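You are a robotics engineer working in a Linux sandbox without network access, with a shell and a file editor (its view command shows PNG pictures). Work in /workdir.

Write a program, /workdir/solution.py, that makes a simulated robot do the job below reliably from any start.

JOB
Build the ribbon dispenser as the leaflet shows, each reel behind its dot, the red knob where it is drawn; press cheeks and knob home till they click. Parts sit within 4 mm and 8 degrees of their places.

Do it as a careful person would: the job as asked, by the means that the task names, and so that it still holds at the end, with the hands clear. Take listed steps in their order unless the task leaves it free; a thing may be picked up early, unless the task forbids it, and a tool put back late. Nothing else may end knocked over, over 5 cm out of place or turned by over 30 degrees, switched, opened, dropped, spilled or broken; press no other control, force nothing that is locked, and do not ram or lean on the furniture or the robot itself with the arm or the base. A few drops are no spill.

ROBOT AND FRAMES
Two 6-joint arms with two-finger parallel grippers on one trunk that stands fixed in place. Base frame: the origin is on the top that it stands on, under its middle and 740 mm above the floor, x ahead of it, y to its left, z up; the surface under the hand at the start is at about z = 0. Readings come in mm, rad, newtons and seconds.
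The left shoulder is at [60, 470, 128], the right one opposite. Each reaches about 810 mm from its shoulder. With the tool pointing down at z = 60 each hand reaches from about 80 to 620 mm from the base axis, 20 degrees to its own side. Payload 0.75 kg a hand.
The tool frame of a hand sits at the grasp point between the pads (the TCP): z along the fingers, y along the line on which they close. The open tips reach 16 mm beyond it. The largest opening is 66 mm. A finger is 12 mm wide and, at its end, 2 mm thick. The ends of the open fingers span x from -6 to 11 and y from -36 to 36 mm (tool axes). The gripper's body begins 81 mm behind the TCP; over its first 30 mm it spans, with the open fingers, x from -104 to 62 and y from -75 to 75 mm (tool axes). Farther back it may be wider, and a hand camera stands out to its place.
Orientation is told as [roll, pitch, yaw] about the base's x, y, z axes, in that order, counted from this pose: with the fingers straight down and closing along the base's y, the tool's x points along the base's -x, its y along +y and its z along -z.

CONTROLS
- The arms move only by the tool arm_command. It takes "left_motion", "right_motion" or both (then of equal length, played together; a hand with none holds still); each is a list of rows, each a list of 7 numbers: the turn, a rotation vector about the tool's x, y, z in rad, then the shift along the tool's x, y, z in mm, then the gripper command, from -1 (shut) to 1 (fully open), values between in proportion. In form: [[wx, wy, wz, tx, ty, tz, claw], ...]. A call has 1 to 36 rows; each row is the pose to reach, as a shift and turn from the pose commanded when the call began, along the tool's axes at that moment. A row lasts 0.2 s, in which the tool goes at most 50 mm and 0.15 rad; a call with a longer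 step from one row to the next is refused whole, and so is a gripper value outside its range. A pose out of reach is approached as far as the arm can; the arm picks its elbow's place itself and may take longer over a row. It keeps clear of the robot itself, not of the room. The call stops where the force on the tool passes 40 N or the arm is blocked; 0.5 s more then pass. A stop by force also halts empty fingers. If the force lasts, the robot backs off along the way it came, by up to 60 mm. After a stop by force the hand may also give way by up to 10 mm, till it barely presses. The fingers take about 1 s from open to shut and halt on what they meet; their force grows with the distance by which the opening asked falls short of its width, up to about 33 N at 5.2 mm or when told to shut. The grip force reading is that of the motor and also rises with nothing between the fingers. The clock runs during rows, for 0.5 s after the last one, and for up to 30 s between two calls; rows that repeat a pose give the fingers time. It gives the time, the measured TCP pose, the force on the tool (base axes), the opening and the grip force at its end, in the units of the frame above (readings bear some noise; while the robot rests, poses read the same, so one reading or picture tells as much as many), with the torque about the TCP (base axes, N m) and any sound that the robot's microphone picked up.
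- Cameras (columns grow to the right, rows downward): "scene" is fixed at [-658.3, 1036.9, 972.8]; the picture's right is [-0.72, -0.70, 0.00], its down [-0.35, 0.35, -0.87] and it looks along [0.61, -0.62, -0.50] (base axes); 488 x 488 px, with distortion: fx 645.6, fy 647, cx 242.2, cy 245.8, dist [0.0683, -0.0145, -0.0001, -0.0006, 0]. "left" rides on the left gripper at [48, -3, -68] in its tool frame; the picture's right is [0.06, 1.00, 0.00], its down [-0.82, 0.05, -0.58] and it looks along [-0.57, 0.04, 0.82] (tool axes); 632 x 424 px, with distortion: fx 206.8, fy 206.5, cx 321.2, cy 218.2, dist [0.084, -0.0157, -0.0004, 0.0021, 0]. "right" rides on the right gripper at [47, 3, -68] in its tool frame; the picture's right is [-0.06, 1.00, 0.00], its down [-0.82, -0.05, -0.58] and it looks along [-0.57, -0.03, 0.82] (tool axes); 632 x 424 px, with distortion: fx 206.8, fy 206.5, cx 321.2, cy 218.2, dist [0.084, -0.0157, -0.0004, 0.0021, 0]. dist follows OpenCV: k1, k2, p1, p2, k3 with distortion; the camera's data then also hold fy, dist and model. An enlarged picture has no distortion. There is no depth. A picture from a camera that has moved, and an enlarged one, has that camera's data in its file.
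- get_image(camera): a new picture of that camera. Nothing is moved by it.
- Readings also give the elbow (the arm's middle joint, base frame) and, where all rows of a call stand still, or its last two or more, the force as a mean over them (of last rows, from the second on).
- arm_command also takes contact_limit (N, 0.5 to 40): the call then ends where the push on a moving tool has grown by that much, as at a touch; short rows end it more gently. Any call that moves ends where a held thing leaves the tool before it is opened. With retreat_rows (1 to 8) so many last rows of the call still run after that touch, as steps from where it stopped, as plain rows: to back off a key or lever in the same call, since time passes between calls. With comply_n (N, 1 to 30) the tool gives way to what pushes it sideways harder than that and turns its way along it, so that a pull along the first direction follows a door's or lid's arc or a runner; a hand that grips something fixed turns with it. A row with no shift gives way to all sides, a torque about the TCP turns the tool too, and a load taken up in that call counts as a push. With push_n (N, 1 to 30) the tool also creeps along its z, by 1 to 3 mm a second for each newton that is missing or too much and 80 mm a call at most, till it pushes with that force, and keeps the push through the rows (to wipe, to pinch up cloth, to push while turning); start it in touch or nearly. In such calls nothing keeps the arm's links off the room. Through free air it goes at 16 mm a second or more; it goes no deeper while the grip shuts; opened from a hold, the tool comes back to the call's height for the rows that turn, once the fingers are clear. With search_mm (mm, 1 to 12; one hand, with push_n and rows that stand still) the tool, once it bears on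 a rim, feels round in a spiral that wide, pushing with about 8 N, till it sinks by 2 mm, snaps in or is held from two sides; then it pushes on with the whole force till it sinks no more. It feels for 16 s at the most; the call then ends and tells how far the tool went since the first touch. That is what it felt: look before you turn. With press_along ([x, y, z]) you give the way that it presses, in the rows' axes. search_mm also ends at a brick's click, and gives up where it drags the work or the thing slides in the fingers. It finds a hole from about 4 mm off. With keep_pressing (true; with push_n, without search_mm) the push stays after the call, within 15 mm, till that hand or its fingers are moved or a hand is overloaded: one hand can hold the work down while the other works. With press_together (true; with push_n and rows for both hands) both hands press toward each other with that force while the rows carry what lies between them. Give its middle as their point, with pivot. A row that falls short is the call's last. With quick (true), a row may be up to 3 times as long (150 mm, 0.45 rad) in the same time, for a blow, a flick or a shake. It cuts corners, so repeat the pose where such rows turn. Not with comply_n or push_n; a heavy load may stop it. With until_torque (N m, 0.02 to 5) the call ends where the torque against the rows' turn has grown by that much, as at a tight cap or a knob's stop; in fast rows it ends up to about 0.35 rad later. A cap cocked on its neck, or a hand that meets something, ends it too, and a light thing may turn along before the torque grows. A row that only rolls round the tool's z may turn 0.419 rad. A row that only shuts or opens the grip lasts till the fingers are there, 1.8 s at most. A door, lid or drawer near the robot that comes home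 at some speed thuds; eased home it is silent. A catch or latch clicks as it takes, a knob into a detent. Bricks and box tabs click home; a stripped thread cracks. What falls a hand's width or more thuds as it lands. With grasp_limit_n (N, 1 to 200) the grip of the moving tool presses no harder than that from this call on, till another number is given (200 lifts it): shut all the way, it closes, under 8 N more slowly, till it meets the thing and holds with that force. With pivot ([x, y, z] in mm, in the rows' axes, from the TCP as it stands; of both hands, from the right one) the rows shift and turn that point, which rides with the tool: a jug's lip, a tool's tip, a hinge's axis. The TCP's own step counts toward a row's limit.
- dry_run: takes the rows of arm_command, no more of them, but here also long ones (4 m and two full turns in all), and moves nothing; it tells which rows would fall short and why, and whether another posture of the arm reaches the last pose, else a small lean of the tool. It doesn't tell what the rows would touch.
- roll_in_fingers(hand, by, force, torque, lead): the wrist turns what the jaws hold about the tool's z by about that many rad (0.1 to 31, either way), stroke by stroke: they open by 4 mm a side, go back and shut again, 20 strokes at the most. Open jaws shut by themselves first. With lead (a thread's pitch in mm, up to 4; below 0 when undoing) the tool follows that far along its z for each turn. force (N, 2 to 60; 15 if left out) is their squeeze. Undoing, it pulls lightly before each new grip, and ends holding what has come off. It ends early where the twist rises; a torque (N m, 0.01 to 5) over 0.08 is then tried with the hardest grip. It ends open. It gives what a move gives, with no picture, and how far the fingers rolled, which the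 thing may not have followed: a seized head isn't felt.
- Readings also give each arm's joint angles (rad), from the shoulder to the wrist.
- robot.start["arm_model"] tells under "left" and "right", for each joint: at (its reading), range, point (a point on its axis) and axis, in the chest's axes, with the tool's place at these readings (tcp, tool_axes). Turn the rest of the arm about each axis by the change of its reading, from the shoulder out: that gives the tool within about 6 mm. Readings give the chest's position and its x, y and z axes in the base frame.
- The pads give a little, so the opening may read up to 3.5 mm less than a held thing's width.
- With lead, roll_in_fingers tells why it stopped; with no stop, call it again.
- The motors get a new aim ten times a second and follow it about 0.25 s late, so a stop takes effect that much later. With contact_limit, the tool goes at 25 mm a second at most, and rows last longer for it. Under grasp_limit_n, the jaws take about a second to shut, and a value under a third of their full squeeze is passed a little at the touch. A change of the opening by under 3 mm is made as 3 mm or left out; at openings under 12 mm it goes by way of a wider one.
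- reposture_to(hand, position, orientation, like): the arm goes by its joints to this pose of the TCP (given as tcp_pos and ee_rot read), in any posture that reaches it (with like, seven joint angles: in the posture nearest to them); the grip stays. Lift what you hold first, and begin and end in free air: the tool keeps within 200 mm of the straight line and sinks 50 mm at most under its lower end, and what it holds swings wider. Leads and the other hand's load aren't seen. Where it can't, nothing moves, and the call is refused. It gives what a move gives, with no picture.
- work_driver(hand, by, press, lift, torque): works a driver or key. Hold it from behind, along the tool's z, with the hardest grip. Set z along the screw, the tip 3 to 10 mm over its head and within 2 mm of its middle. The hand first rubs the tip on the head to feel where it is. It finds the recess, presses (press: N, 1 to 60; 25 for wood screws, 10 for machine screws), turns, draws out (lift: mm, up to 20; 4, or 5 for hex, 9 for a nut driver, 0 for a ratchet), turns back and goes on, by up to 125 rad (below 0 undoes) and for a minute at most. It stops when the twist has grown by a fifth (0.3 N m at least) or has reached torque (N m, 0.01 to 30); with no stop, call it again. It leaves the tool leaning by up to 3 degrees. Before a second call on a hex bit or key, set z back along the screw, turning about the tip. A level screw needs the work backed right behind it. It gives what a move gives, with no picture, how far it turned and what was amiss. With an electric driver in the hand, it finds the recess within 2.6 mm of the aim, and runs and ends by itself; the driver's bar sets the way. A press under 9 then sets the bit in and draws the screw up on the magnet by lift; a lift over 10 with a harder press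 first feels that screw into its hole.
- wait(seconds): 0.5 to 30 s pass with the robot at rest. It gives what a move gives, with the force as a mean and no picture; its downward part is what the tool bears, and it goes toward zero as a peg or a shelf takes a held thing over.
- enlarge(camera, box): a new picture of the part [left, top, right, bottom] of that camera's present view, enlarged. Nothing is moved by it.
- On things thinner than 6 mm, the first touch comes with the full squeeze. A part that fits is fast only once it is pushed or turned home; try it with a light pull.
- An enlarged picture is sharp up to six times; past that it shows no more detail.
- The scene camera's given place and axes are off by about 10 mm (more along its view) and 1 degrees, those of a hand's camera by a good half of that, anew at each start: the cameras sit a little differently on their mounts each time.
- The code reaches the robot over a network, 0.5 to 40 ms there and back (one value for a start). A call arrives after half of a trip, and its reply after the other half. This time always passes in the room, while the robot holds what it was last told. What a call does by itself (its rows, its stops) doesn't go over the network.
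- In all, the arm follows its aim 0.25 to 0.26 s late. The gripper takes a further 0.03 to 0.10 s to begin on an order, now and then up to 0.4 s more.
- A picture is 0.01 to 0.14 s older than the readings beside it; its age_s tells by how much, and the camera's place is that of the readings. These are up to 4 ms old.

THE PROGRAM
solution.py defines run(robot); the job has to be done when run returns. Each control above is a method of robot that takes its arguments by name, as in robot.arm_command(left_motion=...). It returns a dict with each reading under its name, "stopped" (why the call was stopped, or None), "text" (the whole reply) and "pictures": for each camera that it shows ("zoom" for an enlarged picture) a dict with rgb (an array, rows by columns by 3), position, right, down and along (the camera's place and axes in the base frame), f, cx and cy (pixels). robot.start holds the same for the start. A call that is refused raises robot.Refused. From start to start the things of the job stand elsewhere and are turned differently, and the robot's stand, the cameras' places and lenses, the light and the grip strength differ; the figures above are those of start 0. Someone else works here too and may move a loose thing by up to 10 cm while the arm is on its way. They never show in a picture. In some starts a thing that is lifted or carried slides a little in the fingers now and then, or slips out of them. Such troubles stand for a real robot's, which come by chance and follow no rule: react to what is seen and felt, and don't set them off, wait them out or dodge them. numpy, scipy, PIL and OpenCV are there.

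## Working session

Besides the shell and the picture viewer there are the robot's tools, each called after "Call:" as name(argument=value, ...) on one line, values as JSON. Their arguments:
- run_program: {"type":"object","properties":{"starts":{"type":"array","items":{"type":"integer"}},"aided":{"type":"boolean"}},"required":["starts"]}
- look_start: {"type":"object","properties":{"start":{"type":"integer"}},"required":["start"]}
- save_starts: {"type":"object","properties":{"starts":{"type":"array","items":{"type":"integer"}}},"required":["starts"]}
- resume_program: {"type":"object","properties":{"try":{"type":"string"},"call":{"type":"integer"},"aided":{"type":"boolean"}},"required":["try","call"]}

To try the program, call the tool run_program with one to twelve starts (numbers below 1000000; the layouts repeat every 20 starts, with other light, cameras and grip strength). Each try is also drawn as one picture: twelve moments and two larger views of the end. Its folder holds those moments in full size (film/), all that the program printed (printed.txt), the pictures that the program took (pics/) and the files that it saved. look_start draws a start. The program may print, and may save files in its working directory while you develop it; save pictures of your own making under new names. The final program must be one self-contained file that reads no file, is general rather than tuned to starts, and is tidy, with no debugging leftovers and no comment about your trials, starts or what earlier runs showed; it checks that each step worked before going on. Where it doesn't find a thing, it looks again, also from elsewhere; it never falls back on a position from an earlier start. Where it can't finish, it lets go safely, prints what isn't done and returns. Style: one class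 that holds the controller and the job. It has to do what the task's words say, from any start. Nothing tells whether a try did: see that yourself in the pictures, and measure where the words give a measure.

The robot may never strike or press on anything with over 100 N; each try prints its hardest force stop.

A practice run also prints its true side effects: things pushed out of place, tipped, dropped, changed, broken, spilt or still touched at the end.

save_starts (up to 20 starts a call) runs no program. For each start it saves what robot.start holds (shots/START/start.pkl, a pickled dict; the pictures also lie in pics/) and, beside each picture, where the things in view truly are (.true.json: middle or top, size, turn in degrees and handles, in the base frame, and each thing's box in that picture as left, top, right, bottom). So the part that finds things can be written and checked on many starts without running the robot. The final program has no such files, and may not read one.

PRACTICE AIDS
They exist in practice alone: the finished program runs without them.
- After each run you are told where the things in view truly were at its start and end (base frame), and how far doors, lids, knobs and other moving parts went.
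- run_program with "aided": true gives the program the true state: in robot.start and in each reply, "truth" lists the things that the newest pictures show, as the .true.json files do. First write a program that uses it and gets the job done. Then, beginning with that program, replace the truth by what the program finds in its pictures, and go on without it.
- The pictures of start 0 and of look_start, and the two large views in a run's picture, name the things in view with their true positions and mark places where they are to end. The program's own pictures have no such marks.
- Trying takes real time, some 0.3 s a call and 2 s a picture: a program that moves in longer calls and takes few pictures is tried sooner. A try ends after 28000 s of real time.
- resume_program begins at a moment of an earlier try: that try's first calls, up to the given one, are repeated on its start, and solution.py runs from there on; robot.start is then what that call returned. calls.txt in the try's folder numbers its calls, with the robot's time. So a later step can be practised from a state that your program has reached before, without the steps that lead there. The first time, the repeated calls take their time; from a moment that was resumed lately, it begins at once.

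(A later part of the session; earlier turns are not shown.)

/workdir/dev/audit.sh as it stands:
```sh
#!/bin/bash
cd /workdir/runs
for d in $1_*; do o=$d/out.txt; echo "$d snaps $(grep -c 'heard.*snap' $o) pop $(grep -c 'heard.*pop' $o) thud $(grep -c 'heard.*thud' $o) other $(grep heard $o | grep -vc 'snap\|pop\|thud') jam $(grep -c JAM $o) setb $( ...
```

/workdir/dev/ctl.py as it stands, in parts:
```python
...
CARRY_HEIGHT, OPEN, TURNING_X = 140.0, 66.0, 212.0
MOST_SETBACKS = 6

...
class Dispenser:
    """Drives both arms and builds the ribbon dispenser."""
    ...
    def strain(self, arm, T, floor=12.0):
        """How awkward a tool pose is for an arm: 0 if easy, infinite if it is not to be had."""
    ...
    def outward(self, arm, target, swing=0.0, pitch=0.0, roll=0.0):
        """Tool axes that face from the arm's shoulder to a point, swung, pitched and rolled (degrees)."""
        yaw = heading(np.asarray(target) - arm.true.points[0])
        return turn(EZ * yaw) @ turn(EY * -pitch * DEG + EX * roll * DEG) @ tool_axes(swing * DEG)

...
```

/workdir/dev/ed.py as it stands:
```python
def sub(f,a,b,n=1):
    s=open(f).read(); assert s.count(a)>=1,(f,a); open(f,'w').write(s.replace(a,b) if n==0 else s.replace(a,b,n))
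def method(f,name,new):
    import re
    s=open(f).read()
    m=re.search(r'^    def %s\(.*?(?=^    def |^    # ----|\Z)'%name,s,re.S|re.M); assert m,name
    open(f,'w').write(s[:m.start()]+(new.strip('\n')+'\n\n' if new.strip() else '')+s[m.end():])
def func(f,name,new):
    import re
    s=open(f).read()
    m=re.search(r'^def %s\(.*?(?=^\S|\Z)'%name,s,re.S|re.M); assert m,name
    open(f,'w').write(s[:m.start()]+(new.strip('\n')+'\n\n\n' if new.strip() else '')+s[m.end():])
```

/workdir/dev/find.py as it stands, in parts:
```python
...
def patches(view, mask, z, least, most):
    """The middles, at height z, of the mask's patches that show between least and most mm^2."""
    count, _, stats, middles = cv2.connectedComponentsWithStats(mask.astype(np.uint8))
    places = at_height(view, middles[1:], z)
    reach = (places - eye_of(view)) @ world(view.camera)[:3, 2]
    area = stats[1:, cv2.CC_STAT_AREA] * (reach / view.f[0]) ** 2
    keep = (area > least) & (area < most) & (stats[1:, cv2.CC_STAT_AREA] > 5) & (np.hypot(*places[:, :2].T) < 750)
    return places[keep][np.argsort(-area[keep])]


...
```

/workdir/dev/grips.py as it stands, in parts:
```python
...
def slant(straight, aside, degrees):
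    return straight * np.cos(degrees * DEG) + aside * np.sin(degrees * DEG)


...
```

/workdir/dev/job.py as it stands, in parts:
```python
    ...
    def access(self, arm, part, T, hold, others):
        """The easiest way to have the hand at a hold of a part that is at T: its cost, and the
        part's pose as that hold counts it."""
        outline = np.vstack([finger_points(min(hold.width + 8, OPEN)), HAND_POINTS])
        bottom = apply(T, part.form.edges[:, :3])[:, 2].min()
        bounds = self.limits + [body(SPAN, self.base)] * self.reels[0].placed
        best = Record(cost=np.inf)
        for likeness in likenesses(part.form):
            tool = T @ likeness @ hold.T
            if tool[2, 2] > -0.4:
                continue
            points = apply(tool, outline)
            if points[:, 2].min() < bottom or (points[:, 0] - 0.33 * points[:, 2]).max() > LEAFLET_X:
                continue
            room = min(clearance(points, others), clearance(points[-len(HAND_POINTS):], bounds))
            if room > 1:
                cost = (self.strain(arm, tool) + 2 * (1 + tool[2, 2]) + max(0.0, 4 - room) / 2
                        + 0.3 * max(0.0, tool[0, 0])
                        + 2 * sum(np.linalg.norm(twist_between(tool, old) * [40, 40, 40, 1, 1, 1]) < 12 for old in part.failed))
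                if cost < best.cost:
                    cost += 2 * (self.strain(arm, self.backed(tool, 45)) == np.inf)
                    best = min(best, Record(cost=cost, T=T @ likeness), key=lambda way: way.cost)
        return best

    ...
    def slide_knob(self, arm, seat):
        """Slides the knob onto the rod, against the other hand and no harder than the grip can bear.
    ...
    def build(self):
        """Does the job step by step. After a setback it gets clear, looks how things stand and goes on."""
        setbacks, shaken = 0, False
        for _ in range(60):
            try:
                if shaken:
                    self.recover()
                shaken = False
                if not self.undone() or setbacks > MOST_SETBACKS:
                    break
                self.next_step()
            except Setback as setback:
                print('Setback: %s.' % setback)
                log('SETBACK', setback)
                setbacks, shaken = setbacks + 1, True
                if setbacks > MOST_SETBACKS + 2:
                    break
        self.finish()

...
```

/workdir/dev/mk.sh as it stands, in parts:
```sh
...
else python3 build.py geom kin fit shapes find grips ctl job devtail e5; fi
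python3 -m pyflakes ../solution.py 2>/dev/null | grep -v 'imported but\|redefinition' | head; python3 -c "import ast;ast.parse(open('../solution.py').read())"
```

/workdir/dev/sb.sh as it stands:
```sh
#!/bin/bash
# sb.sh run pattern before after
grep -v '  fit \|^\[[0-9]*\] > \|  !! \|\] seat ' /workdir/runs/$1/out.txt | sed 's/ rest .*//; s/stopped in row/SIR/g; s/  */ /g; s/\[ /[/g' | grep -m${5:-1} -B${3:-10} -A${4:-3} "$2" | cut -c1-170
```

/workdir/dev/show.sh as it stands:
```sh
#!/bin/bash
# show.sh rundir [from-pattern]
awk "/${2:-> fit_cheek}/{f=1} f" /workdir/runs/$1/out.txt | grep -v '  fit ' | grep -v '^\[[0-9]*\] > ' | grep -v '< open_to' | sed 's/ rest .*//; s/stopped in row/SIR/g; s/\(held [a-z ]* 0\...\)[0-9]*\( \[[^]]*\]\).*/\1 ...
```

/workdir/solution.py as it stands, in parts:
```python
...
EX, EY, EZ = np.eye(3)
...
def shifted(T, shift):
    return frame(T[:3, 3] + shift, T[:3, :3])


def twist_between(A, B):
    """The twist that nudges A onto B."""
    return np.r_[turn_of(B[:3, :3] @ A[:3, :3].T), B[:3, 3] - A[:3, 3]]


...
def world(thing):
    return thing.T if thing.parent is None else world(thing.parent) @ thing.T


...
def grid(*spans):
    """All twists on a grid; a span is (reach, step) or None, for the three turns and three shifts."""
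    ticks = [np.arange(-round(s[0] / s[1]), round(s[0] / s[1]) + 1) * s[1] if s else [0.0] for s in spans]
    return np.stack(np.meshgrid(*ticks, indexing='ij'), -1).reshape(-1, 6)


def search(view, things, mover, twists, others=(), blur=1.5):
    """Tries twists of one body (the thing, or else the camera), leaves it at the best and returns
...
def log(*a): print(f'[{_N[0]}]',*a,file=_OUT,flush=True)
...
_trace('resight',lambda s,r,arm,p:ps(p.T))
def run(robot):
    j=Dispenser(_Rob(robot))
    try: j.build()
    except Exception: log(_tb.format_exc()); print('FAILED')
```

```bash
cd /workdir/dev && cat build.py && python3 - <<'E'
from ed import *
sub('job.py',"""            except Setback as setback:
                print('Setback: %s.' % setback)
                log('SETBACK', setback)""","""            except (Setback, self.robot.Refused, np.linalg.LinAlgError) as setback:
                print('Setback: %s.' % setback)
                log('SETBACK', setback)""")
sub('job.py',"""                except Setback as setback:
                    print""","""                except (Setback, self.robot.Refused) as setback:
                    print""")
sub('ctl.py','MOST_SETBACKS = 6','MOST_SETBACKS = 12')
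E
cat > final.py <<'E'
import re,ast,subprocess,collections
open('tail.py','w').write('#<<\n\ndef run(robot):\n    Dispenser(robot).build()\n')
subprocess.run('python3 build.py geom kin fit shapes find grips ctl job tail'.split(),check=True)
s=open('../solution.py').read()
s=''.join(l for l in s.splitlines(True) if not l.lstrip().startswith('log('))
head='''"""Builds the ribbon dispenser: cheeks, reels, rod and knob, in the leaflet's order.

Everything is found by fitting the parts' outlines to the hand cameras' pictures. Sightings of the base
also teach how far each arm is from its readings. Lengths are in mm, angles in rad, forces in N, and a
pose is a 4 x 4 matrix in the robot's frame unless another frame is named.
"""
'''
s=head+s.lstrip('\n')
s=re.sub(r'\n+(?=^(# -{20}|def |class ))',lambda m:'\n\n\n',s,flags=re.M)
s=re.sub(r'(^#[^\n]*)\n\n\n(?=def |class )',r'\1\n\n',s,flags=re.M)
s=re.sub(r'\n{3,}(?=    )','\n\n',s)
open('../solution.py','w').write(s)
t=ast.parse(s)
words=collections.Counter(re.findall(r'[A-Za-z_]\w*',s))
for n in ast.walk(t):
    if isinstance(n,ast.FunctionDef):
        if words[n.name]<2: print('unused def',n.name)
        used={x.id for x in ast.walk(n) if isinstance(x,ast.Name) and isinstance(x.ctx,ast.Load)}
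        for x in ast.walk(n):
            if isinstance(x,ast.Name) and isinstance(x.ctx,ast.Store) and x.id not in used and x.id!='_': print('unused var',n.name,x.id)
            if isinstance(x,ast.arg) and x.arg not in used and x.arg!='self': print('unused arg',n.name,x.arg)
    if isinstance(n,ast.Assign) and n.col_offset==0:
        for x in ast.walk(n):
            if isinstance(x,ast.Name) and isinstance(x.ctx,ast.Store) and words[x.id]<2: print('unused const',x.id)
print(len(s.split('\n')),'lines; longest',max(map(len,s.split('\n'))),'over 125:',sum(len(l)>125 for l in s.split('\n')), re.findall(r'\b(?:log|tw|ps)\(',re.sub(r'np\.log','',s)))
E
python3 final.py; awk 'length>125{print NR": "$0}' ../solution.py; head -24 ../solution.py; tail -8 ../solution.py
```

```text
import sys,re
out=[]
for f in sys.argv[1:]:
    s=open('/workdir/dev/'+f+'.py').read()
    if '#<<\n' in s: s=s.split('#<<\n',1)[1]
    out.append(s.strip('\n'))
open('/workdir/solution.py','w').write('\n\n\n'.join(out)+'\n')
unused var patches count
unused def run
unused def __init__
2080 lines; longest 135 over 125: 7 []
528:     edges += [line((x, y, 8), (x, y, DECK - 1), (x / 120, y / 48.5, 0), weight=0.5) for x in (-120, 120) for y in (-48.5, 48.5)]
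826:             tries.append((search(view, [thing], thing, grid(None, None, None, (3, 1), (3, 1), (10, 1)), others), world(thing)))
863:     return [grip(np.array([x, MIDLINE, DECK + 1 + abs(p) / 12]), side * EY, slant(-EZ, EX, p), 53.8, abs(x) / 12 + abs(p) / 12, 0)
1101:         rows = [[0, 0, 0, *(way * length * min(1, (i + 1) / count)).tolist(), arm.opening / 33 - 1] for i in range(count + 1)]
1434:             for axes in (tool_axes(swing * DEG, -15 * DEG), self.outward(arm, target, swing, 25), self.outward(arm, target, swing)):
1480:                         + 2 * sum(np.linalg.norm(twist_between(tool, old) * [40, 40, 40, 1, 1, 1]) < 12 for old in part.failed))
1919:         if not any(self.slide_knob(arm, shifted(seat, (0, y, z))) for y, z in ((-0.5, 1), (-0.5, 3), (-0.5, -1), (1.5, 1), (-2.5, 1))):
"""Builds the ribbon dispenser: cheeks, reels, rod and knob, in the leaflet's order.

Everything is found by fitting the parts' outlines to the hand cameras' pictures. Sightings of the base
also teach how far each arm is from its readings. Lengths are in mm, angles in rad, forces in N, and a
pose is a 4 x 4 matrix in the robot's frame unless another frame is named.
"""
from types import SimpleNamespace as Record

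import cv2
import numpy as np
from scipy.spatial import ConvexHull
from scipy.spatial.transform import Rotation

EX, EY, EZ = np.eye(3)
DEG = np.pi / 180


# ---------------------------------------------------------------- rigid motions

def unit(v):
    v = np.asarray(v, float)
    return v / np.maximum(np.linalg.norm(v, axis=-1, keepdims=True), 1e-9)


                except (Setback, self.robot.Refused) as setback:
                    print('Setback: %s.' % setback)
        missing = [part.name + (' (not clicked home)' if part.placed else '') for part in self.undone()]
        print('Not done: %s.' % ', '.join(missing) if missing else 'The ribbon dispenser is built.')


def run(robot):
    Dispenser(robot).build()
```

```bash
cd /workdir/dev && python3 - <<'E'
from ed import *
sub('find.py',"count, _, stats, middles = cv2.connectedComponentsWithStats(mask.astype(np.uint8))","stats, middles = cv2.connectedComponentsWithStats(mask.astype(np.uint8))[2:]")
sub('shapes.py',"weight=0.5) for x in (-120, 120) for y in (-48.5, 48.5)]","weight=0.5)\n              for x in (-120, 120) for y in (-48.5, 48.5)]")
sub('find.py',"""            tries.append((search(view, [thing], thing, grid(None, None, None, (3, 1), (3, 1), (10, 1)), others), world(thing)))""","""            score = search(view, [thing], thing, grid(None, None, None, (3, 1), (3, 1), (10, 1)), others)
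            tries.append((score, world(thing)))""")
sub('grips.py',"slant(-EZ, EX, p), 53.8, abs(x)","slant(-EZ, EX, p), 53.8,\n                 abs(x)")
sub('ctl.py',"arm.opening / 33 - 1] for i in range(count + 1)]","arm.opening / 33 - 1]\n                for i in range(count + 1)]")
sub('job.py',"self.outward(arm, target, swing, 25), self.outward(arm, target, swing)):","self.outward(arm, target, swing, 25),\n                         self.outward(arm, target, swing)):")
sub('job.py',"""                cost = (self.strain(arm, tool) + 2 * (1 + tool[2, 2]) + max(0.0, 4 - room) / 2
                        + 0.3 * max(0.0, tool[0, 0])
                        + 2 * sum(np.linalg.norm(twist_between(tool, old) * [40, 40, 40, 1, 1, 1]) < 12 for old in part.failed))
""","""                failures = sum(np.linalg.norm(twist_between(tool, old) * [40, 40, 40, 1, 1, 1]) < 12 for old in part.failed)
                cost = (self.strain(arm, tool) + 2 * (1 + tool[2, 2]) + max(0.0, 4 - room) / 2
                        + 0.3 * max(0.0, tool[0, 0]) + 2 * failures)
""")
sub('job.py',"""        if not any(self.slide_knob(arm, shifted(seat, (0, y, z))) for y, z in ((-0.5, 1), (-0.5, 3), (-0.5, -1), (1.5, 1), (-2.5, 1))):
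""","""        asides = ((-0.5, 1), (-0.5, 3), (-0.5, -1), (1.5, 1), (-2.5, 1))
        if not any(self.slide_knob(arm, shifted(seat, (0, y, z))) for y, z in asides):
""")
E
python3 final.py; cp ../solution.py bak5/final_a.py; ./mk.sh
```

```text
unused def run
unused def __init__
2086 lines; longest 125 over 125: 0 []
```

Call:
run_program(starts=[80,81,82,83,84,85,86,87,88,89])

```text
start 80: the program ran to its end; ended at 833 s after 506 calls; force stops 0; side effects: none; picture: runs/039_start80/film.png
truly, at the start (base frame, mm): dispenser base middle [252.0, -36.0, 14.0], turned -88.0 degrees; satin reel middle [421.0, -168.0, 36.0], turned -180.0 degrees; satin reel middle [421.0, -56.0, 36.0], turned -180.0 degrees; satin reel middle [421.0, -224.0, 36.0], turned -180.0 degrees; satin reel middle [421.0, -112.0, 36.0], turned -180.0 degrees; dispenser rod middle [395.0, 183.0, 27.0], turned 0.0 degrees; end cheek middle [474.0, 162.0, 39.0], turned -90.0 degrees; end cheek middle [474.0, 87.0, 39.0], turned -90.0 degrees; rod knob middle [483.0, 317.0, 19.0], turned 104.0 degrees; reel rack middle [420.0, -140.0, 8.0], turned -90.0 degrees; parts board middle [441.0, 182.0, 14.0], turned -90.0 degrees; dispenser leaflet middle [635.0, -18.0, 133.0], turned -90.0 degrees; teal t-shirt middle [330.0, 573.0, 36.0], its own corners (two of the hem, then the upper outer ends) [[335.0, 494.0, 5.0], [327.0, 566.0, 5.0], [429.0, 622.0, 5.0], [254.0, 518.0, 5.0]], the middle of its top edge [353.0, 657.0, 9.0], 20% lying open
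truly, at the end (base frame, mm): dispenser base middle [245.0, -7.0, 14.0], turned -90.0 degrees; satin reel middle [247.0, 57.0, 48.0], turned 0.0 degrees; satin reel middle [247.0, 15.0, 48.0], turned -180.0 degrees; satin reel middle [247.0, -27.0, 48.0], turned -180.0 degrees; satin reel middle [247.0, -70.0, 48.0], turned -180.0 degrees; dispenser rod middle [249.0, -3.0, 47.0], turned 0.0 degrees; end cheek middle [248.0, 95.0, 39.0], turned 90.0 degrees; end cheek middle [249.0, -109.0, 39.0], turned -90.0 degrees; rod knob middle [249.0, -126.0, 47.0], turned -180.0 degrees; teal t-shirt middle [330.0, 573.0, 36.0], its own corners (two of the hem, then the upper outer ends) [[335.0, 494.0, 5.0], [327.0, 566.0, 5.0], [429.0, 622.0, 5.0], [254.0, 518.0, 5.0]], the middle of its top edge [353.0, 657.0, 9.0], 20% lying open; checked napkin middle [309.0, -583.0, 20.0], its own corners [[237.0, -534.0, 1.0], [278.0, -643.0, 1.0], [277.0, -619.0, 38.0], [365.0, -463.0, 3.0]], 22% lying open; washing tub middle [340.0, 570.0, 35.0], turned 0.0 degrees; parts board middle [440.0, 182.0, 14.0], turned -90.0 degrees; reel rack middle [420.0, -140.0, 8.0], turned -90.0 degrees
The ribbon dispenser is built.

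start 81: the program ran to its end; ended at 866 s after 517 calls; force stops 0; side effects: none; picture: runs/039_start81/film.png
truly, at the start (base frame, mm): dispenser base middle [228.0, -83.0, 14.0], turned 68.0 degrees; satin reel middle [421.0, -218.0, 36.0], turned 180.0 degrees; satin reel middle [421.0, -106.0, 36.0], turned 180.0 degrees; satin reel middle [421.0, -274.0, 36.0], turned 180.0 degrees; satin reel middle [421.0, -162.0, 36.0], turned 180.0 degrees; dispenser rod middle [379.0, 138.0, 27.0], turned -3.0 degrees; end cheek middle [457.0, 114.0, 39.0], turned -92.0 degrees; end cheek middle [454.0, 39.0, 39.0], turned -92.0 degrees; rod knob middle [466.0, 157.0, 19.0], turned 0.0 degrees; parts board middle [425.0, 135.0, 14.0], turned -92.0 degrees; reel rack middle [420.0, -190.0, 8.0], turned -90.0 degrees; dispenser leaflet middle [626.0, -26.0, 133.0], turned -92.0 degrees; teal t-shirt middle [331.0, 523.0, 36.0], its own corners (two of the hem, then the upper outer ends) [[335.0, 444.0, 5.0], [327.0, 516.0, 5.0], [429.0, 572.0, 5.0], [254.0, 468.0, 5.0]], the middle of its top edge [354.0, 607.0, 9.0], 20% lying open; washing tub middle [340.0, 520.0, 35.0], turned 0.0 degrees
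truly, at the end (base frame, mm): dispenser base middle [239.0, -34.0, 14.0], turned -95.0 degrees; satin reel middle [249.0, 29.0, 48.0], turned 175.0 degrees; satin reel middle [243.0, -12.0, 48.0], turned 175.0 degrees; satin reel middle [240.0, -54.0, 48.0], turned 176.0 degrees; satin reel middle [237.0, -98.0, 48.0], turned 176.0 degrees; dispenser rod middle [243.0, -31.0, 47.0], turned -5.0 degrees; end cheek middle [251.0, 68.0, 39.0], turned -95.0 degrees; end cheek middle [234.0, -136.0, 39.0], turned -95.0 degrees; rod knob middle [234.0, -153.0, 47.0], turned -5.0 degrees; teal t-shirt middle [331.0, 523.0, 36.0], its own corners (two of the hem, then the upper outer ends) [[335.0, 444.0, 5.0], [327.0, 516.0, 5.0], [429.0, 572.0, 5.0], [254.0, 468.0, 5.0]], the middle of its top edge [354.0, 607.0, 9.0], 20% lying open; washing tub middle [340.0, 520.0, 35.0], turned 0.0 degrees; checked napkin middle [309.0, -634.0, 20.0], its own corners [[237.0, -585.0, 1.0], [278.0, -693.0, 1.0], [277.0, -670.0, 38.0], [365.0, -513.0, 3.0]], 22% lying open; reel rack middle [420.0, -190.0, 8.0], turned -90.0 degrees; parts board middle [424.0, 136.0, 14.0], turned -92.0 degrees
The ribbon dispenser is built.

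start 82: the program ran to its end; ended at 779 s after 475 calls; force stops 0; side effects: none; picture: runs/039_start82/film.png
truly, at the start (base frame, mm): dispenser base middle [218.0, -37.0, 14.0], turned -150.0 degrees; satin reel middle [421.0, -218.0, 36.0], turned -180.0 degrees; satin reel middle [421.0, -106.0, 36.0], turned -180.0 degrees; satin reel middle [421.0, -274.0, 36.0], turned -180.0 degrees; satin reel middle [421.0, -162.0, 36.0], turned -180.0 degrees; dispenser rod middle [384.0, 141.0, 27.0], turned 0.0 degrees; end cheek middle [463.0, 120.0, 39.0], turned -90.0 degrees; end cheek middle [463.0, 45.0, 39.0], turned -90.0 degrees; rod knob middle [483.0, 189.0, 19.0], turned -2.0 degrees; parts board middle [430.0, 140.0, 14.0], turned -90.0 degrees; reel rack middle [420.0, -190.0, 8.0], turned -90.0 degrees; dispenser leaflet middle [630.0, -36.0, 133.0], turned -89.0 degrees; teal t-shirt middle [330.0, 523.0, 36.0], its own corners (two of the hem, then the upper outer ends) [[335.0, 444.0, 5.0], [327.0, 516.0, 5.0], [429.0, 572.0, 5.0], [254.0, 468.0, 5.0]], the middle of its top edge [353.0, 607.0, 9.0], 20% lying open
truly, at the end (base frame, mm): dispenser base middle [245.0, -29.0, 14.0], turned -86.0 degrees; satin reel middle [245.0, 35.0, 48.0], turned -176.0 degrees; satin reel middle [246.0, -8.0, 48.0], turned -175.0 degrees; satin reel middle [249.0, -50.0, 48.0], turned -176.0 degrees; satin reel middle [252.0, -91.0, 48.0], turned -176.0 degrees; dispenser rod middle [249.0, -23.0, 47.0], turned 4.0 degrees; end cheek middle [241.0, 73.0, 39.0], turned -86.0 degrees; end cheek middle [255.0, -130.0, 39.0], turned -86.0 degrees; rod knob middle [257.0, -146.0, 47.0], turned -176.0 degrees; teal t-shirt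 middle [330.0, 523.0, 36.0], its own corners (two of the hem, then the upper outer ends) [[335.0, 444.0, 5.0], [327.0, 516.0, 5.0], [429.0, 572.0, 5.0], [254.0, 468.0, 5.0]], the middle of its top edge [353.0, 607.0, 9.0], 20% lying open; washing tub middle [340.0, 520.0, 35.0], turned 0.0 degrees; checked napkin middle [309.0, -633.0, 20.0], its own corners [[237.0, -584.0, 1.0], [278.0, -693.0, 1.0], [277.0, -669.0, 38.0], [365.0, -513.0, 3.0]], 22% lying open; reel rack middle [420.0, -190.0, 8.0], turned -90.0 degrees; parts board middle [429.0, 140.0, 14.0], turned -90.0 degrees
The ribbon dispenser is built.

start 83: the program ran to its end; ended at 768 s after 471 calls; force stops 0; side effects: none; picture: runs/039_start83/film.png
truly, at the start (base frame, mm): dispenser base middle [235.0, -66.0, 14.0], turned -124.0 degrees; satin reel middle [421.0, -168.0, 36.0], turned -180.0 degrees; satin reel middle [421.0, -56.0, 36.0], turned -180.0 degrees; satin reel middle [421.0, -224.0, 36.0], turned -180.0 degrees; satin reel middle [421.0, -112.0, 36.0], turned -180.0 degrees; dispenser rod middle [382.0, 192.0, 27.0], turned 0.0 degrees; end cheek middle [461.0, 171.0, 39.0], turned -90.0 degrees; end cheek middle [460.0, 96.0, 39.0], turned -90.0 degrees; rod knob middle [463.0, 207.0, 19.0], turned 154.0 degrees; teal t-shirt middle [330.0, 573.0, 36.0], its own corners (two of the hem, then the upper outer ends) [[335.0, 494.0, 5.0], [327.0, 566.0, 5.0], [429.0, 622.0, 5.0], [254.0, 518.0, 5.0]], the middle of its top edge [353.0, 657.0, 9.0], 20% lying open; washing tub middle [340.0, 570.0, 35.0], turned 0.0 degrees; reel rack middle [420.0, -140.0, 8.0], turned -90.0 degrees; dispenser leaflet middle [631.0, -3.0, 133.0], turned -92.0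 degrees; parts board middle [428.0, 191.0, 14.0], turned -90.0 degrees
truly, at the end (base frame, mm): dispenser base middle [241.0, -3.0, 14.0], turned -91.0 degrees; satin reel middle [246.0, 61.0, 48.0], turned -1.0 degrees; satin reel middle [246.0, 20.0, 48.0], turned 179.0 degrees; satin reel middle [244.0, -23.0, 48.0], turned 179.0 degrees; satin reel middle [243.0, -66.0, 48.0], turned 179.0 degrees; dispenser rod middle [245.0, 0.0, 47.0], turned -1.0 degrees; end cheek middle [246.0, 99.0, 39.0], turned 89.0 degrees; end cheek middle [243.0, -105.0, 39.0], turned -91.0 degrees; rod knob middle [243.0, -122.0, 47.0], turned 179.0 degrees; teal t-shirt middle [330.0, 573.0, 36.0], its own corners (two of the hem, then the upper outer ends) [[335.0, 494.0, 5.0], [327.0, 566.0, 5.0], [429.0, 622.0, 5.0], [254.0, 518.0, 5.0]], the middle of its top edge [353.0, 657.0, 9.0], 20% lying open; checked napkin middle [309.0, -583.0, 20.0], its own corners [[237.0, -534.0, 1.0], [278.0, -643.0, 1.0], [277.0, -619.0, 38.0], [365.0, -463.0, 3.0]], 22% lying open; washing tub middle [340.0, 570.0, 35.0], turned 0.0 degrees; parts board middle [427.0, 192.0, 14.0], turned -90.0 degrees; reel rack middle [420.0, -140.0, 8.0], turned -90.0 degrees
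The ribbon dispenser is built.

start 84: the program ran to its end; ended at 781 s after 470 calls; force stops 0; side effects: none; picture: runs/039_start84/film.png
truly, at the start (base frame, mm): dispenser base middle [217.0, 68.0, 14.0], turned -109.0 degrees; satin reel middle [421.0, -218.0, 36.0], turned -180.0 degrees; satin reel middle [421.0, -106.0, 36.0], turned -180.0 degrees; satin reel middle [421.0, -274.0, 36.0], turned -180.0 degrees; satin reel middle [421.0, -162.0, 36.0], turned -180.0 degrees; dispenser rod middle [387.0, 132.0, 27.0], turned 3.0 degrees; end cheek middle [467.0, 115.0, 39.0], turned -87.0 degrees; end cheek middle [471.0, 40.0, 39.0], turned -87.0 degrees; rod knob middle [463.0, 200.0, 19.0], turned 93.0 degrees; parts board middle [433.0, 134.0, 14.0], turned -87.0 degrees; reel rack middle [420.0, -190.0, 8.0], turned -90.0 degrees; dispenser leaflet middle [629.0, -41.0, 133.0], turned -89.0 degrees; teal t-shirt middle [330.0, 523.0, 36.0], its own corners (two of the hem, then the upper outer ends) [[335.0, 444.0, 5.0], [327.0, 516.0, 5.0], [429.0, 572.0, 5.0], [254.0, 468.0, 5.0]], the middle of its top edge [353.0, 607.0, 9.0], 20% lying open; washing tub middle [340.0, 520.0, 35.0], turned 0.0 degrees
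truly, at the end (base frame, mm): dispenser base middle [244.0, -33.0, 14.0], turned -90.0 degrees; satin reel middle [248.0, 31.0, 48.0], turned -180.0 degrees; satin reel middle [246.0, -11.0, 48.0], turned -180.0 degrees; satin reel middle [246.0, -55.0, 48.0], turned -180.0 degrees; satin reel middle [247.0, -95.0, 48.0], turned -180.0 degrees; dispenser rod middle [248.0, -28.0, 47.0], turned 0.0 degrees; end cheek middle [247.0, 69.0, 39.0], turned 90.0 degrees; end cheek middle [247.0, -135.0, 39.0], turned 90.0 degrees; rod knob middle [248.0, -150.0, 47.0], turned -180.0 degrees; teal t-shirt middle [330.0, 523.0, 36.0], its own corners (two of the hem, then the upper outer ends) [[335.0, 444.0, 5.0], [327.0, 516.0, 5.0], [429.0, 572.0, 5.0], [254.0, 468.0, 5.0]], the middle of its top edge [353.0, 607.0, 9.0], 20% lying open; washing tub middle [340.0, 520.0, 35.0], turned 0.0 degrees; checked napkin middle [309.0, -633.0, 20.0], its own corners [[237.0, -584.0, 1.0], [278.0, -693.0, 1.0], [277.0, -669.0, 38.0], [365.0, -513.0, 3.0]], 22% lying open; reel rack middle [420.0, -190.0, 8.0], turned -90.0 degrees; parts board middle [432.0, 133.0, 14.0], turned -87.0 degrees
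The ribbon dispenser is built.

start 85: the program ran to its end; ended at 886 s after 514 calls; force stops 0; side effects: none; picture: runs/039_start85/film.png
truly, at the start (base frame, mm): dispenser base middle [224.0, -116.0, 14.0], turned 92.0 degrees; satin reel middle [421.0, -168.0, 36.0], turned 180.0 degrees; satin reel middle [421.0, -56.0, 36.0], turned 180.0 degrees; satin reel middle [421.0, -224.0, 36.0], turned 180.0 degrees; satin reel middle [421.0, -112.0, 36.0], turned 180.0 degrees; dispenser rod middle [384.0, 191.0, 27.0], turned 0.0 degrees; end cheek middle [463.0, 170.0, 39.0], turned -90.0 degrees; end cheek middle [463.0, 95.0, 39.0], turned -90.0 degrees; rod knob middle [482.0, 346.0, 14.0], turned -82.0 degrees; reel rack middle [420.0, -140.0, 8.0], turned -90.0 degrees; parts board middle [430.0, 190.0, 14.0], turned -90.0 degrees; dispenser leaflet middle [628.0, -19.0, 133.0], turned -88.0 degrees
truly, at the end (base frame, mm): dispenser base middle [244.0, 5.0, 14.0], turned -90.0 degrees; satin reel middle [248.0, 68.0, 48.0], turned 0.0 degrees; satin reel middle [249.0, 27.0, 48.0], turned 180.0 degrees; satin reel middle [247.0, -16.0, 48.0], turned 180.0 degrees; satin reel middle [247.0, -59.0, 48.0], turned 180.0 degrees; dispenser rod middle [248.0, 8.0, 47.0], turned 0.0 degrees; end cheek middle [248.0, 107.0, 39.0], turned 90.0 degrees; end cheek middle [247.0, -97.0, 39.0], turned -90.0 degrees; rod knob middle [248.0, -114.0, 47.0], turned 180.0 degrees; teal t-shirt middle [331.0, 573.0, 36.0], its own corners (two of the hem, then the upper outer ends) [[335.0, 494.0, 5.0], [327.0, 566.0, 5.0], [429.0, 622.0, 5.0], [254.0, 518.0, 5.0]], the middle of its top edge [354.0, 657.0, 9.0], 20% lying open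; checked napkin middle [309.0, -584.0, 20.0], its own corners [[237.0, -535.0, 1.0], [278.0, -643.0, 1.0], [277.0, -620.0, 38.0], [365.0, -463.0, 3.0]], 22% lying open; washing tub middle [340.0, 570.0, 35.0], turned 0.0 degrees; parts board middle [428.0, 191.0, 14.0], turned -90.0 degrees; reel rack middle [420.0, -140.0, 8.0], turned -90.0 degrees
The ribbon dispenser is built.

start 86: the program ran to its end; ended at 741 s after 462 calls; force stops 0; side effects: none; picture: runs/039_start86/film.png
truly, at the start (base frame, mm): dispenser base middle [218.0, -69.0, 14.0], turned -102.0 degrees; satin reel middle [421.0, -318.0, 36.0], turned -180.0 degrees; satin reel middle [421.0, -206.0, 36.0], turned -180.0 degrees; satin reel middle [421.0, -374.0, 36.0], turned -180.0 degrees; satin reel middle [421.0, -262.0, 36.0], turned -180.0 degrees; dispenser rod middle [377.0, 35.0, 27.0], turned 4.0 degrees; end cheek middle [457.0, 19.0, 39.0], turned -86.0 degrees; end cheek middle [462.0, -56.0, 39.0], turned -86.0 degrees; rod knob middle [463.0, 176.0, 19.0], turned -169.0 degrees; parts board middle [422.0, 37.0, 14.0], turned -86.0 degrees; reel rack middle [420.0, -290.0, 8.0], turned -90.0 degrees; dispenser leaflet middle [622.0, -143.0, 133.0], turned -88.0 degrees; teal t-shirt middle [330.0, 423.0, 36.0], its own corners (two of the hem, then the upper outer ends) [[335.0, 344.0, 5.0], [327.0, 416.0, 5.0], [429.0, 472.0, 5.0], [254.0, 368.0, 5.0]], the middle of its top edge [354.0, 507.0, 9.0], 20% lying open; washing tub middle [340.0, 420.0, 35.0], turned 0.0 degrees
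truly, at the end (base frame, mm): dispenser base middle [240.0, -94.0, 14.0], turned -89.0 degrees; satin reel middle [245.0, -31.0, 48.0], turned -179.0 degrees; satin reel middle [244.0, -74.0, 48.0], turned 179.0 degrees; satin reel middle [243.0, -116.0, 48.0], turned -179.0 degrees; satin reel middle [244.0, -156.0, 48.0], turned -179.0 degrees; dispenser rod middle [245.0, -90.0, 47.0], turned -179.0 degrees; end cheek middle [243.0, 8.0, 39.0], turned -90.0 degrees; end cheek middle [245.0, -196.0, 39.0], turned -90.0 degrees; rod knob middle [246.0, -213.0, 47.0], turned 1.0 degrees; teal t-shirt middle [330.0, 423.0, 36.0], its own corners (two of the hem, then the upper outer ends) [[335.0, 344.0, 5.0], [327.0, 416.0, 5.0], [429.0, 472.0, 5.0], [254.0, 368.0, 5.0]], the middle of its top edge [354.0, 507.0, 9.0], 20% lying open; washing tub middle [340.0, 420.0, 35.0], turned 0.0 degrees; reel rack middle [420.0, -290.0, 8.0], turned -90.0 degrees; checked napkin middle [309.0, -733.0, 20.0], its own corners [[237.0, -684.0, 1.0], [278.0, -793.0, 1.0], [277.0, -769.0, 38.0], [365.0, -613.0, 3.0]], 22% lying open
The ribbon dispenser is built.

start 87: the program ran to its end; ended at 769 s after 479 calls; force stops 0; side effects: none; picture: runs/039_start87/film.png
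truly, at the start (base frame, mm): dispenser base middle [238.0, -223.0, 14.0], turned -167.0 degrees; satin reel middle [421.0, -318.0, 36.0], turned 180.0 degrees; satin reel middle [421.0, -206.0, 36.0], turned 180.0 degrees; satin reel middle [421.0, -374.0, 36.0], turned 180.0 degrees; satin reel middle [421.0, -262.0, 36.0], turned 180.0 degrees; dispenser rod middle [383.0, 40.0, 27.0], turned -2.0 degrees; end cheek middle [461.0, 16.0, 39.0], turned -92.0 degrees; end cheek middle [458.0, -59.0, 39.0], turned -92.0 degrees; rod knob middle [477.0, 163.0, 19.0], turned -109.0 degrees; parts board middle [429.0, 37.0, 14.0], turned -92.0 degrees; reel rack middle [420.0, -290.0, 8.0], turned -90.0 degrees; dispenser leaflet middle [629.0, -161.0, 133.0], turned -89.0 degrees; teal t-shirt middle [331.0, 423.0, 36.0], its own corners (two of the hem, then the upper outer ends) [[335.0, 344.0, 5.0], [327.0, 416.0, 5.0], [429.0, 472.0, 5.0], [254.0, 368.0, 5.0]], the middle of its top edge [354.0, 507.0, 9.0], 20% lying open; washing tub middle [340.0, 420.0, 35.0], turned 0.0 degrees
truly, at the end (base frame, mm): dispenser base middle [243.0, -93.0, 14.0], turned -89.0 degrees; satin reel middle [247.0, -30.0, 48.0], turned -180.0 degrees; satin reel middle [245.0, -70.0, 48.0], turned -179.0 degrees; satin reel middle [246.0, -112.0, 48.0], turned -179.0 degrees; satin reel middle [246.0, -154.0, 48.0], turned -179.0 degrees; dispenser rod middle [247.0, -89.0, 47.0], turned 1.0 degrees; end cheek middle [245.0, 10.0, 39.0], turned -89.0 degrees; end cheek middle [247.0, -194.0, 39.0], turned -89.0 degrees; rod knob middle [248.0, -212.0, 47.0], turned 1.0 degrees; teal t-shirt middle [331.0, 423.0, 36.0], its own corners (two of the hem, then the upper outer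 ends) [[335.0, 344.0, 5.0], [327.0, 416.0, 5.0], [429.0, 472.0, 5.0], [254.0, 368.0, 5.0]], the middle of its top edge [354.0, 507.0, 9.0], 20% lying open; washing tub middle [340.0, 420.0, 35.0], turned 0.0 degrees; reel rack middle [420.0, -290.0, 8.0], turned -90.0 degrees; checked napkin middle [309.0, -734.0, 20.0], its own corners [[237.0, -685.0, 1.0], [278.0, -793.0, 1.0], [277.0, -770.0, 38.0], [365.0, -613.0, 3.0]], 22% lying open
The ribbon dispenser is built.

start 88: the program ran to its end; ended at 880 s after 524 calls; force stops 0; side effects: none; picture: runs/039_start88/film.png
truly, at the start (base frame, mm): dispenser base middle [237.0, -108.0, 14.0], turned -104.0 degrees; satin reel middle [421.0, -268.0, 36.0], turned -180.0 degrees; satin reel middle [421.0, -156.0, 36.0], turned -180.0 degrees; satin reel middle [421.0, -324.0, 36.0], turned -180.0 degrees; satin reel middle [421.0, -212.0, 36.0], turned -180.0 degrees; dispenser rod middle [394.0, 88.0, 27.0], turned -1.0 degrees; end cheek middle [472.0, 66.0, 39.0], turned -91.0 degrees; end cheek middle [471.0, -9.0, 39.0], turned -91.0 degrees; rod knob middle [482.0, 109.0, 19.0], turned -166.0 degrees; reel rack middle [420.0, -240.0, 8.0], turned -90.0 degrees; parts board middle [440.0, 86.0, 14.0], turned -91.0 degrees; dispenser leaflet middle [628.0, -100.0, 133.0], turned -89.0 degrees
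truly, at the end (base frame, mm): dispenser base middle [238.0, -57.0, 14.0], turned -90.0 degrees; satin reel middle [243.0, 6.0, 48.0], turned -180.0 degrees; satin reel middle [243.0, -35.0, 48.0], turned -180.0 degrees; satin reel middle [242.0, -78.0, 48.0], turned -179.0 degrees; satin reel middle [243.0, -120.0, 48.0], turned -180.0 degrees; dispenser rod middle [243.0, -53.0, 47.0], turned 0.0 degrees; end cheek middle [241.0, 45.0, 39.0], turned 91.0 degrees; end cheek middle [242.0, -159.0, 39.0], turned 90.0 degrees; rod knob middle [243.0, -176.0, 47.0], turned 0.0 degrees; teal t-shirt middle [330.0, 473.0, 36.0], its own corners (two of the hem, then the upper outer ends) [[335.0, 394.0, 5.0], [327.0, 466.0, 5.0], [429.0, 522.0, 5.0], [254.0, 418.0, 5.0]], the middle of its top edge [353.0, 557.0, 9.0], 20% lying open; washing tub middle [340.0, 470.0, 35.0], turned 0.0 degrees; reel rack middle [415.0, -241.0, 8.0], turned -89.0 degrees; checked napkin middle [309.0, -683.0, 20.0], its own corners [[237.0, -634.0, 1.0], [278.0, -743.0, 1.0], [277.0, -719.0, 38.0], [365.0, -563.0, 3.0]], 22% lying open; parts board middle [439.0, 85.0, 14.0], turned -91.0 degrees
Setback: the pink cheek is not in the fingers.
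The ribbon dispenser is built.

start 89: the program ran to its end; ended at 788 s after 487 calls; force stops 0; side effects: none; picture: runs/039_start89/film.png
truly, at the start (base frame, mm): dispenser base middle [234.0, -186.0, 14.0], turned 52.0 degrees; satin reel middle [421.0, -268.0, 36.0], turned -180.0 degrees; satin reel middle [421.0, -156.0, 36.0], turned -180.0 degrees; satin reel middle [421.0, -324.0, 36.0], turned -180.0 degrees; satin reel middle [421.0, -212.0, 36.0], turned -180.0 degrees; dispenser rod middle [384.0, 91.0, 27.0], turned 0.0 degrees; end cheek middle [463.0, 70.0, 39.0], turned -90.0 degrees; end cheek middle [463.0, -5.0, 39.0], turned -90.0 degrees; rod knob middle [475.0, 183.0, 19.0], turned 27.0 degrees; parts board middle [430.0, 90.0, 14.0], turned -90.0 degrees; reel rack middle [420.0, -240.0, 8.0], turned -90.0 degrees; dispenser leaflet middle [627.0, 1.0, 133.0], turned -89.0 degrees
truly, at the end (base frame, mm): dispenser base middle [225.0, -59.0, 14.0], turned -92.0 degrees; satin reel middle [232.0, 3.0, 48.0], turned 178.0 degrees; satin reel middle [229.0, -37.0, 48.0], turned 178.0 degrees; satin reel middle [228.0, -80.0, 48.0], turned 177.0 degrees; satin reel middle [225.0, -123.0, 48.0], turned 178.0 degrees; dispenser rod middle [229.0, -56.0, 47.0], turned -2.0 degrees; end cheek middle [233.0, 43.0, 39.0], turned -92.0 degrees; end cheek middle [225.0, -161.0, 39.0], turned -92.0 degrees; rod knob middle [224.0, -178.0, 47.0], turned -2.0 degrees; teal t-shirt middle [330.0, 473.0, 36.0], its own corners (two of the hem, then the upper outer ends) [[335.0, 394.0, 5.0], [327.0, 466.0, 5.0], [429.0, 522.0, 5.0], [254.0, 418.0, 5.0]], the middle of its top edge [353.0, 557.0, 9.0], 20% lying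 open; washing tub middle [340.0, 470.0, 35.0], turned 0.0 degrees; reel rack middle [420.0, -240.0, 8.0], turned -90.0 degrees; checked napkin middle [309.0, -683.0, 20.0], its own corners [[237.0, -634.0, 1.0], [278.0, -743.0, 1.0], [277.0, -719.0, 38.0], [365.0, -563.0, 3.0]], 22% lying open; parts board middle [429.0, 91.0, 14.0], turned -90.0 degrees
The ribbon dispenser is built.
```

```bash
cd /workdir/dev && ./audit.sh 039
```

```text
039_start80 snaps 3 pop 0 thud 0 other 0 jam 0 setb 0 tips 36:2.33 32:1.31 28:1.36 24:
039_start81 snaps 3 pop 0 thud 0 other 0 jam 0 setb 0 tips 33:0. 29:4.57 30:0. 24:0.37
039_start82 snaps 3 pop 0 thud 0 other 0 jam 0 setb 0 tips 37:0.17 32:-0.25 30:2.21 29:1.11 24:0.44
039_start83 snaps 3 pop 0 thud 0 other 0 jam 0 setb 0 tips 34:1.41 27:2.95 25:0.49 23:-0.22
039_start84 snaps 3 pop 0 thud 0 other 0 jam 0 setb 0 tips 36:1.76 29: 26:0.82 22:-0.12
039_start85 snaps 3 pop 0 thud 0 other 0 jam 0 setb 0 tips 35:1.24 27:0.86 24:1.46
039_start86 snaps 3 pop 0 thud 0 other 0 jam 0 setb 0 tips 36: 29:0.66 24:0.53 23:
039_start87 snaps 3 pop 0 thud 0 other 0 jam 0 setb 0 tips 35:2.71 30:1.16 26:2.08 25:0.62
039_start88 snaps 3 pop 0 thud 0 other 0 jam 0 setb 1 tips 35:1.26 30:1.57 28:1.66 23:0.16
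039_start89 snaps 3 pop 0 thud 0 other 0 jam 1 setb 0 tips 34:1.18 31:0.71 27:1.42 24:1.53 22:1.52 34:-0.47 34:0. 30:0.02 27:0.44 21:0.02
```

```bash
cd /workdir/dev && ls ../runs | tail -3; cmp ../solution.py ../runs/039_start89/solution.py && echo same; ./sb.sh 039_start88 SETBACK 8 22; echo ------; ./show.sh 039_start89 'rod 44' 130 | grep -v held | grep 'rod\|JAM\|tip' | head -24
```

```text
039_start87
039_start88
039_start89
same
[93] resight 0.75 [-0.25 -0.05 -0.73 -4.57 1.44 1.67]
[93] < resight right pink cheek (426.8,-270.0,5.7) z[-0.02 1. 0.04] yaw 46.7
[96] < settle right 0.74 [-0.26 0.38 -0.19 -0.03 0.13 -0.52]
[97] resight 0.59 [0.11 -0.09 -0.53 -0.42 -0.92 0.65]
[97] resight 0.78 [-0.24 -0.04 -0.7 -7.51 7.41 1.09]
[97] < resight right pink cheek (419.3,-262.6,6.8) z[-0.01 1. 0.04] yaw 42.4
[101] < settle right 4.31 [0.17 -0.3 0.21 -0.04 1.27 4.1 ]
[102] < open_to right (0,) -> 55.2 grip 32.7
[102] SETBACK the pink cheek is not in the fingers
[103] < open_to right (66.0,) -> 65.8 grip 0.0
[106] < sight_base right True (240.9,-56.3,0.0) z[0. 0. 1.] yaw -89.5
[106] STATE ['pink cheek']
[109] spot pink cheek False 0.6 173 (423.8,-199.5,15.3) z[-0.08 0.99 0.06] yaw 38.9
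[109] spot pink cheek True 0.69 154 (422.9,-199.9,14.4) z[-0.04 1. 0.06] yaw 11.2
[110] spot pink cheek False 0.54 149 (415.9,-204.1,6.5) z[-0.01 -1. 0.03] yaw -139.6
[110] spot pink cheek True 0.66 121 (423.7,-224.8,14.3) z[-0.02 -1. 0.08] yaw -13.3
[111] spot pink cheek False 0.18 166 (395.0,-33.5,4.2) z[0.01 1. 0.04] yaw 101.0
[111] spot pink cheek True 0.15 163 (392.7,-35.2,18.3) z[0.06 0.99 -0.15] yaw -34.0
[112] spot pink cheek False 0.89 136 (478.1,72.3,3.6) z[0.02 0.02 1. ] yaw 87.5
[113] spot purple cheek False 0.87 136 (476.5,-4.0,3.2) z[0.03 0.02 1. ] yaw 87.9
[113] plan pink cheek True 0.95 left 50 (478.9,76.0,40.5) z[-0.02 -0.02 -1. ] yaw -92.5 (243.5,42.8,45.0) z[-0. -0. -1.] yaw 90.5
[116] resight 0.91 [1.5 -0.91 1.01 -4.12 -4.49 2.99]
[116] < resight left pink cheek (473.9,67.8,6.6) z[0. -0.01 1. ] yaw 88.5
[120] < settle left 1.86 [0.04 -0.1 -0.05 -0.11 0.15 1.85]
[121] resight 0.93 [-0.05 0.1 -0.66 -0.1 0.43 2.35]
[121] < resight left pink cheek (473.8,68.3,8.9) z[0. -0.01 1. ] yaw 87.9
[125] < settle left 3.24 [-0.15 -0.1 0.11 0.91 -0.16 3.1 ]
[126] < open_to left (0,) -> 48.8 grip 33.0
[128] held pink cheek 0.89 [0.06 1.31 -0.48 1.72 -0.07 -3.17]
[131] < sight_base left True (240.6,-56.0,-0.3) z[0. 0. 1.] yaw -89.5
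[132] held pink cheek 0.93 [0.3 -0.35 0.07 0.3 -0.1 -1.05]
------
[345] rod 44 [-0.04 -0.04 0.03 0.79 0.89 -0.31] [-0.5 0.2 0.4]
[348] rod 36 [-0.03 0.06 0.17 0.07 0.13 -0.01] [-0.1 0.3 0.1]
[349] tip 34 0.86 44 [-0. 0.82 1.18]
[351] rod 32 [-0.14 0.18 -0.23 -0.07 0. 0.8 ] [-0.6 0.2 -0.4]
[352] tip 31 0.83 46 [-0. 0.5 0.71]
[354] rod 28 [-0.03 0.19 -0.18 -1.3 -0.36 0.5 ] [ 0.4 0.4 -0.5]
[355] tip 27 0.8 51 [-0. 0.99 1.42]
[357] rod 24 [-0.02 1.17 -0.56 -3.32 1.42 -0.72] [ 0.3 5.6 -0.4]
[358] tip 24 0.85 52 [-0. 1.07 1.53]
[360] rod 20 [-0.49 1.59 -0.28 -7.14 1.54 -0.99] [-2.7 11.1 4.2]
[361] tip 22 0.88 49 [-0. 1.06 1.52]
[362] JAM 6.492695923383991 [ 0. -0. -0.07 0.04 -0.03 0. ]
[365] tip 34 0.76 46 [ 0. -1.75 -0.47]
[367] tip 34 0.62 40 [-0. 0. 0.]
[372] rod 30 [-0.05 1.37 0.07 -1.1 -0.17 1.83] [ 0.1 0.5 -2.8]
[373] tip 30 0.86 42 [-0. 0.01 0.02]
[375] rod 26 [ 0.07 1.15 -0.12 0.29 0.56 1.93] [-0.8 2. -1.6]
[376] tip 27 0.82 44 [-0. 0.32 0.44]
[378] rod 22 [ 0.03 1.21 0.11 -0.64 0.94 1.41] [ 0.9 0.9 -1.8]
[379] tip 21 0.98 45 [-0. 0.01 0.02]
[381] rod 18 [0.03 1.12 0.25 0.06 0.74 1.73] [ 1. 0.9 -1. ]
[384] rod 10 [0.09 1.36 0.18 0.64 0.35 0.34] [ 1.2 0.4 -1.3]
[387] rod 0 [-0.17 1.71 0.29 -3.79 0.55 -0.07] [ 0.4 4.3 -1.3]
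[393] seat rod 0.95 0.95 [ 0.01 0.94 0.24 -0.02 -0.79 -1.01]
```

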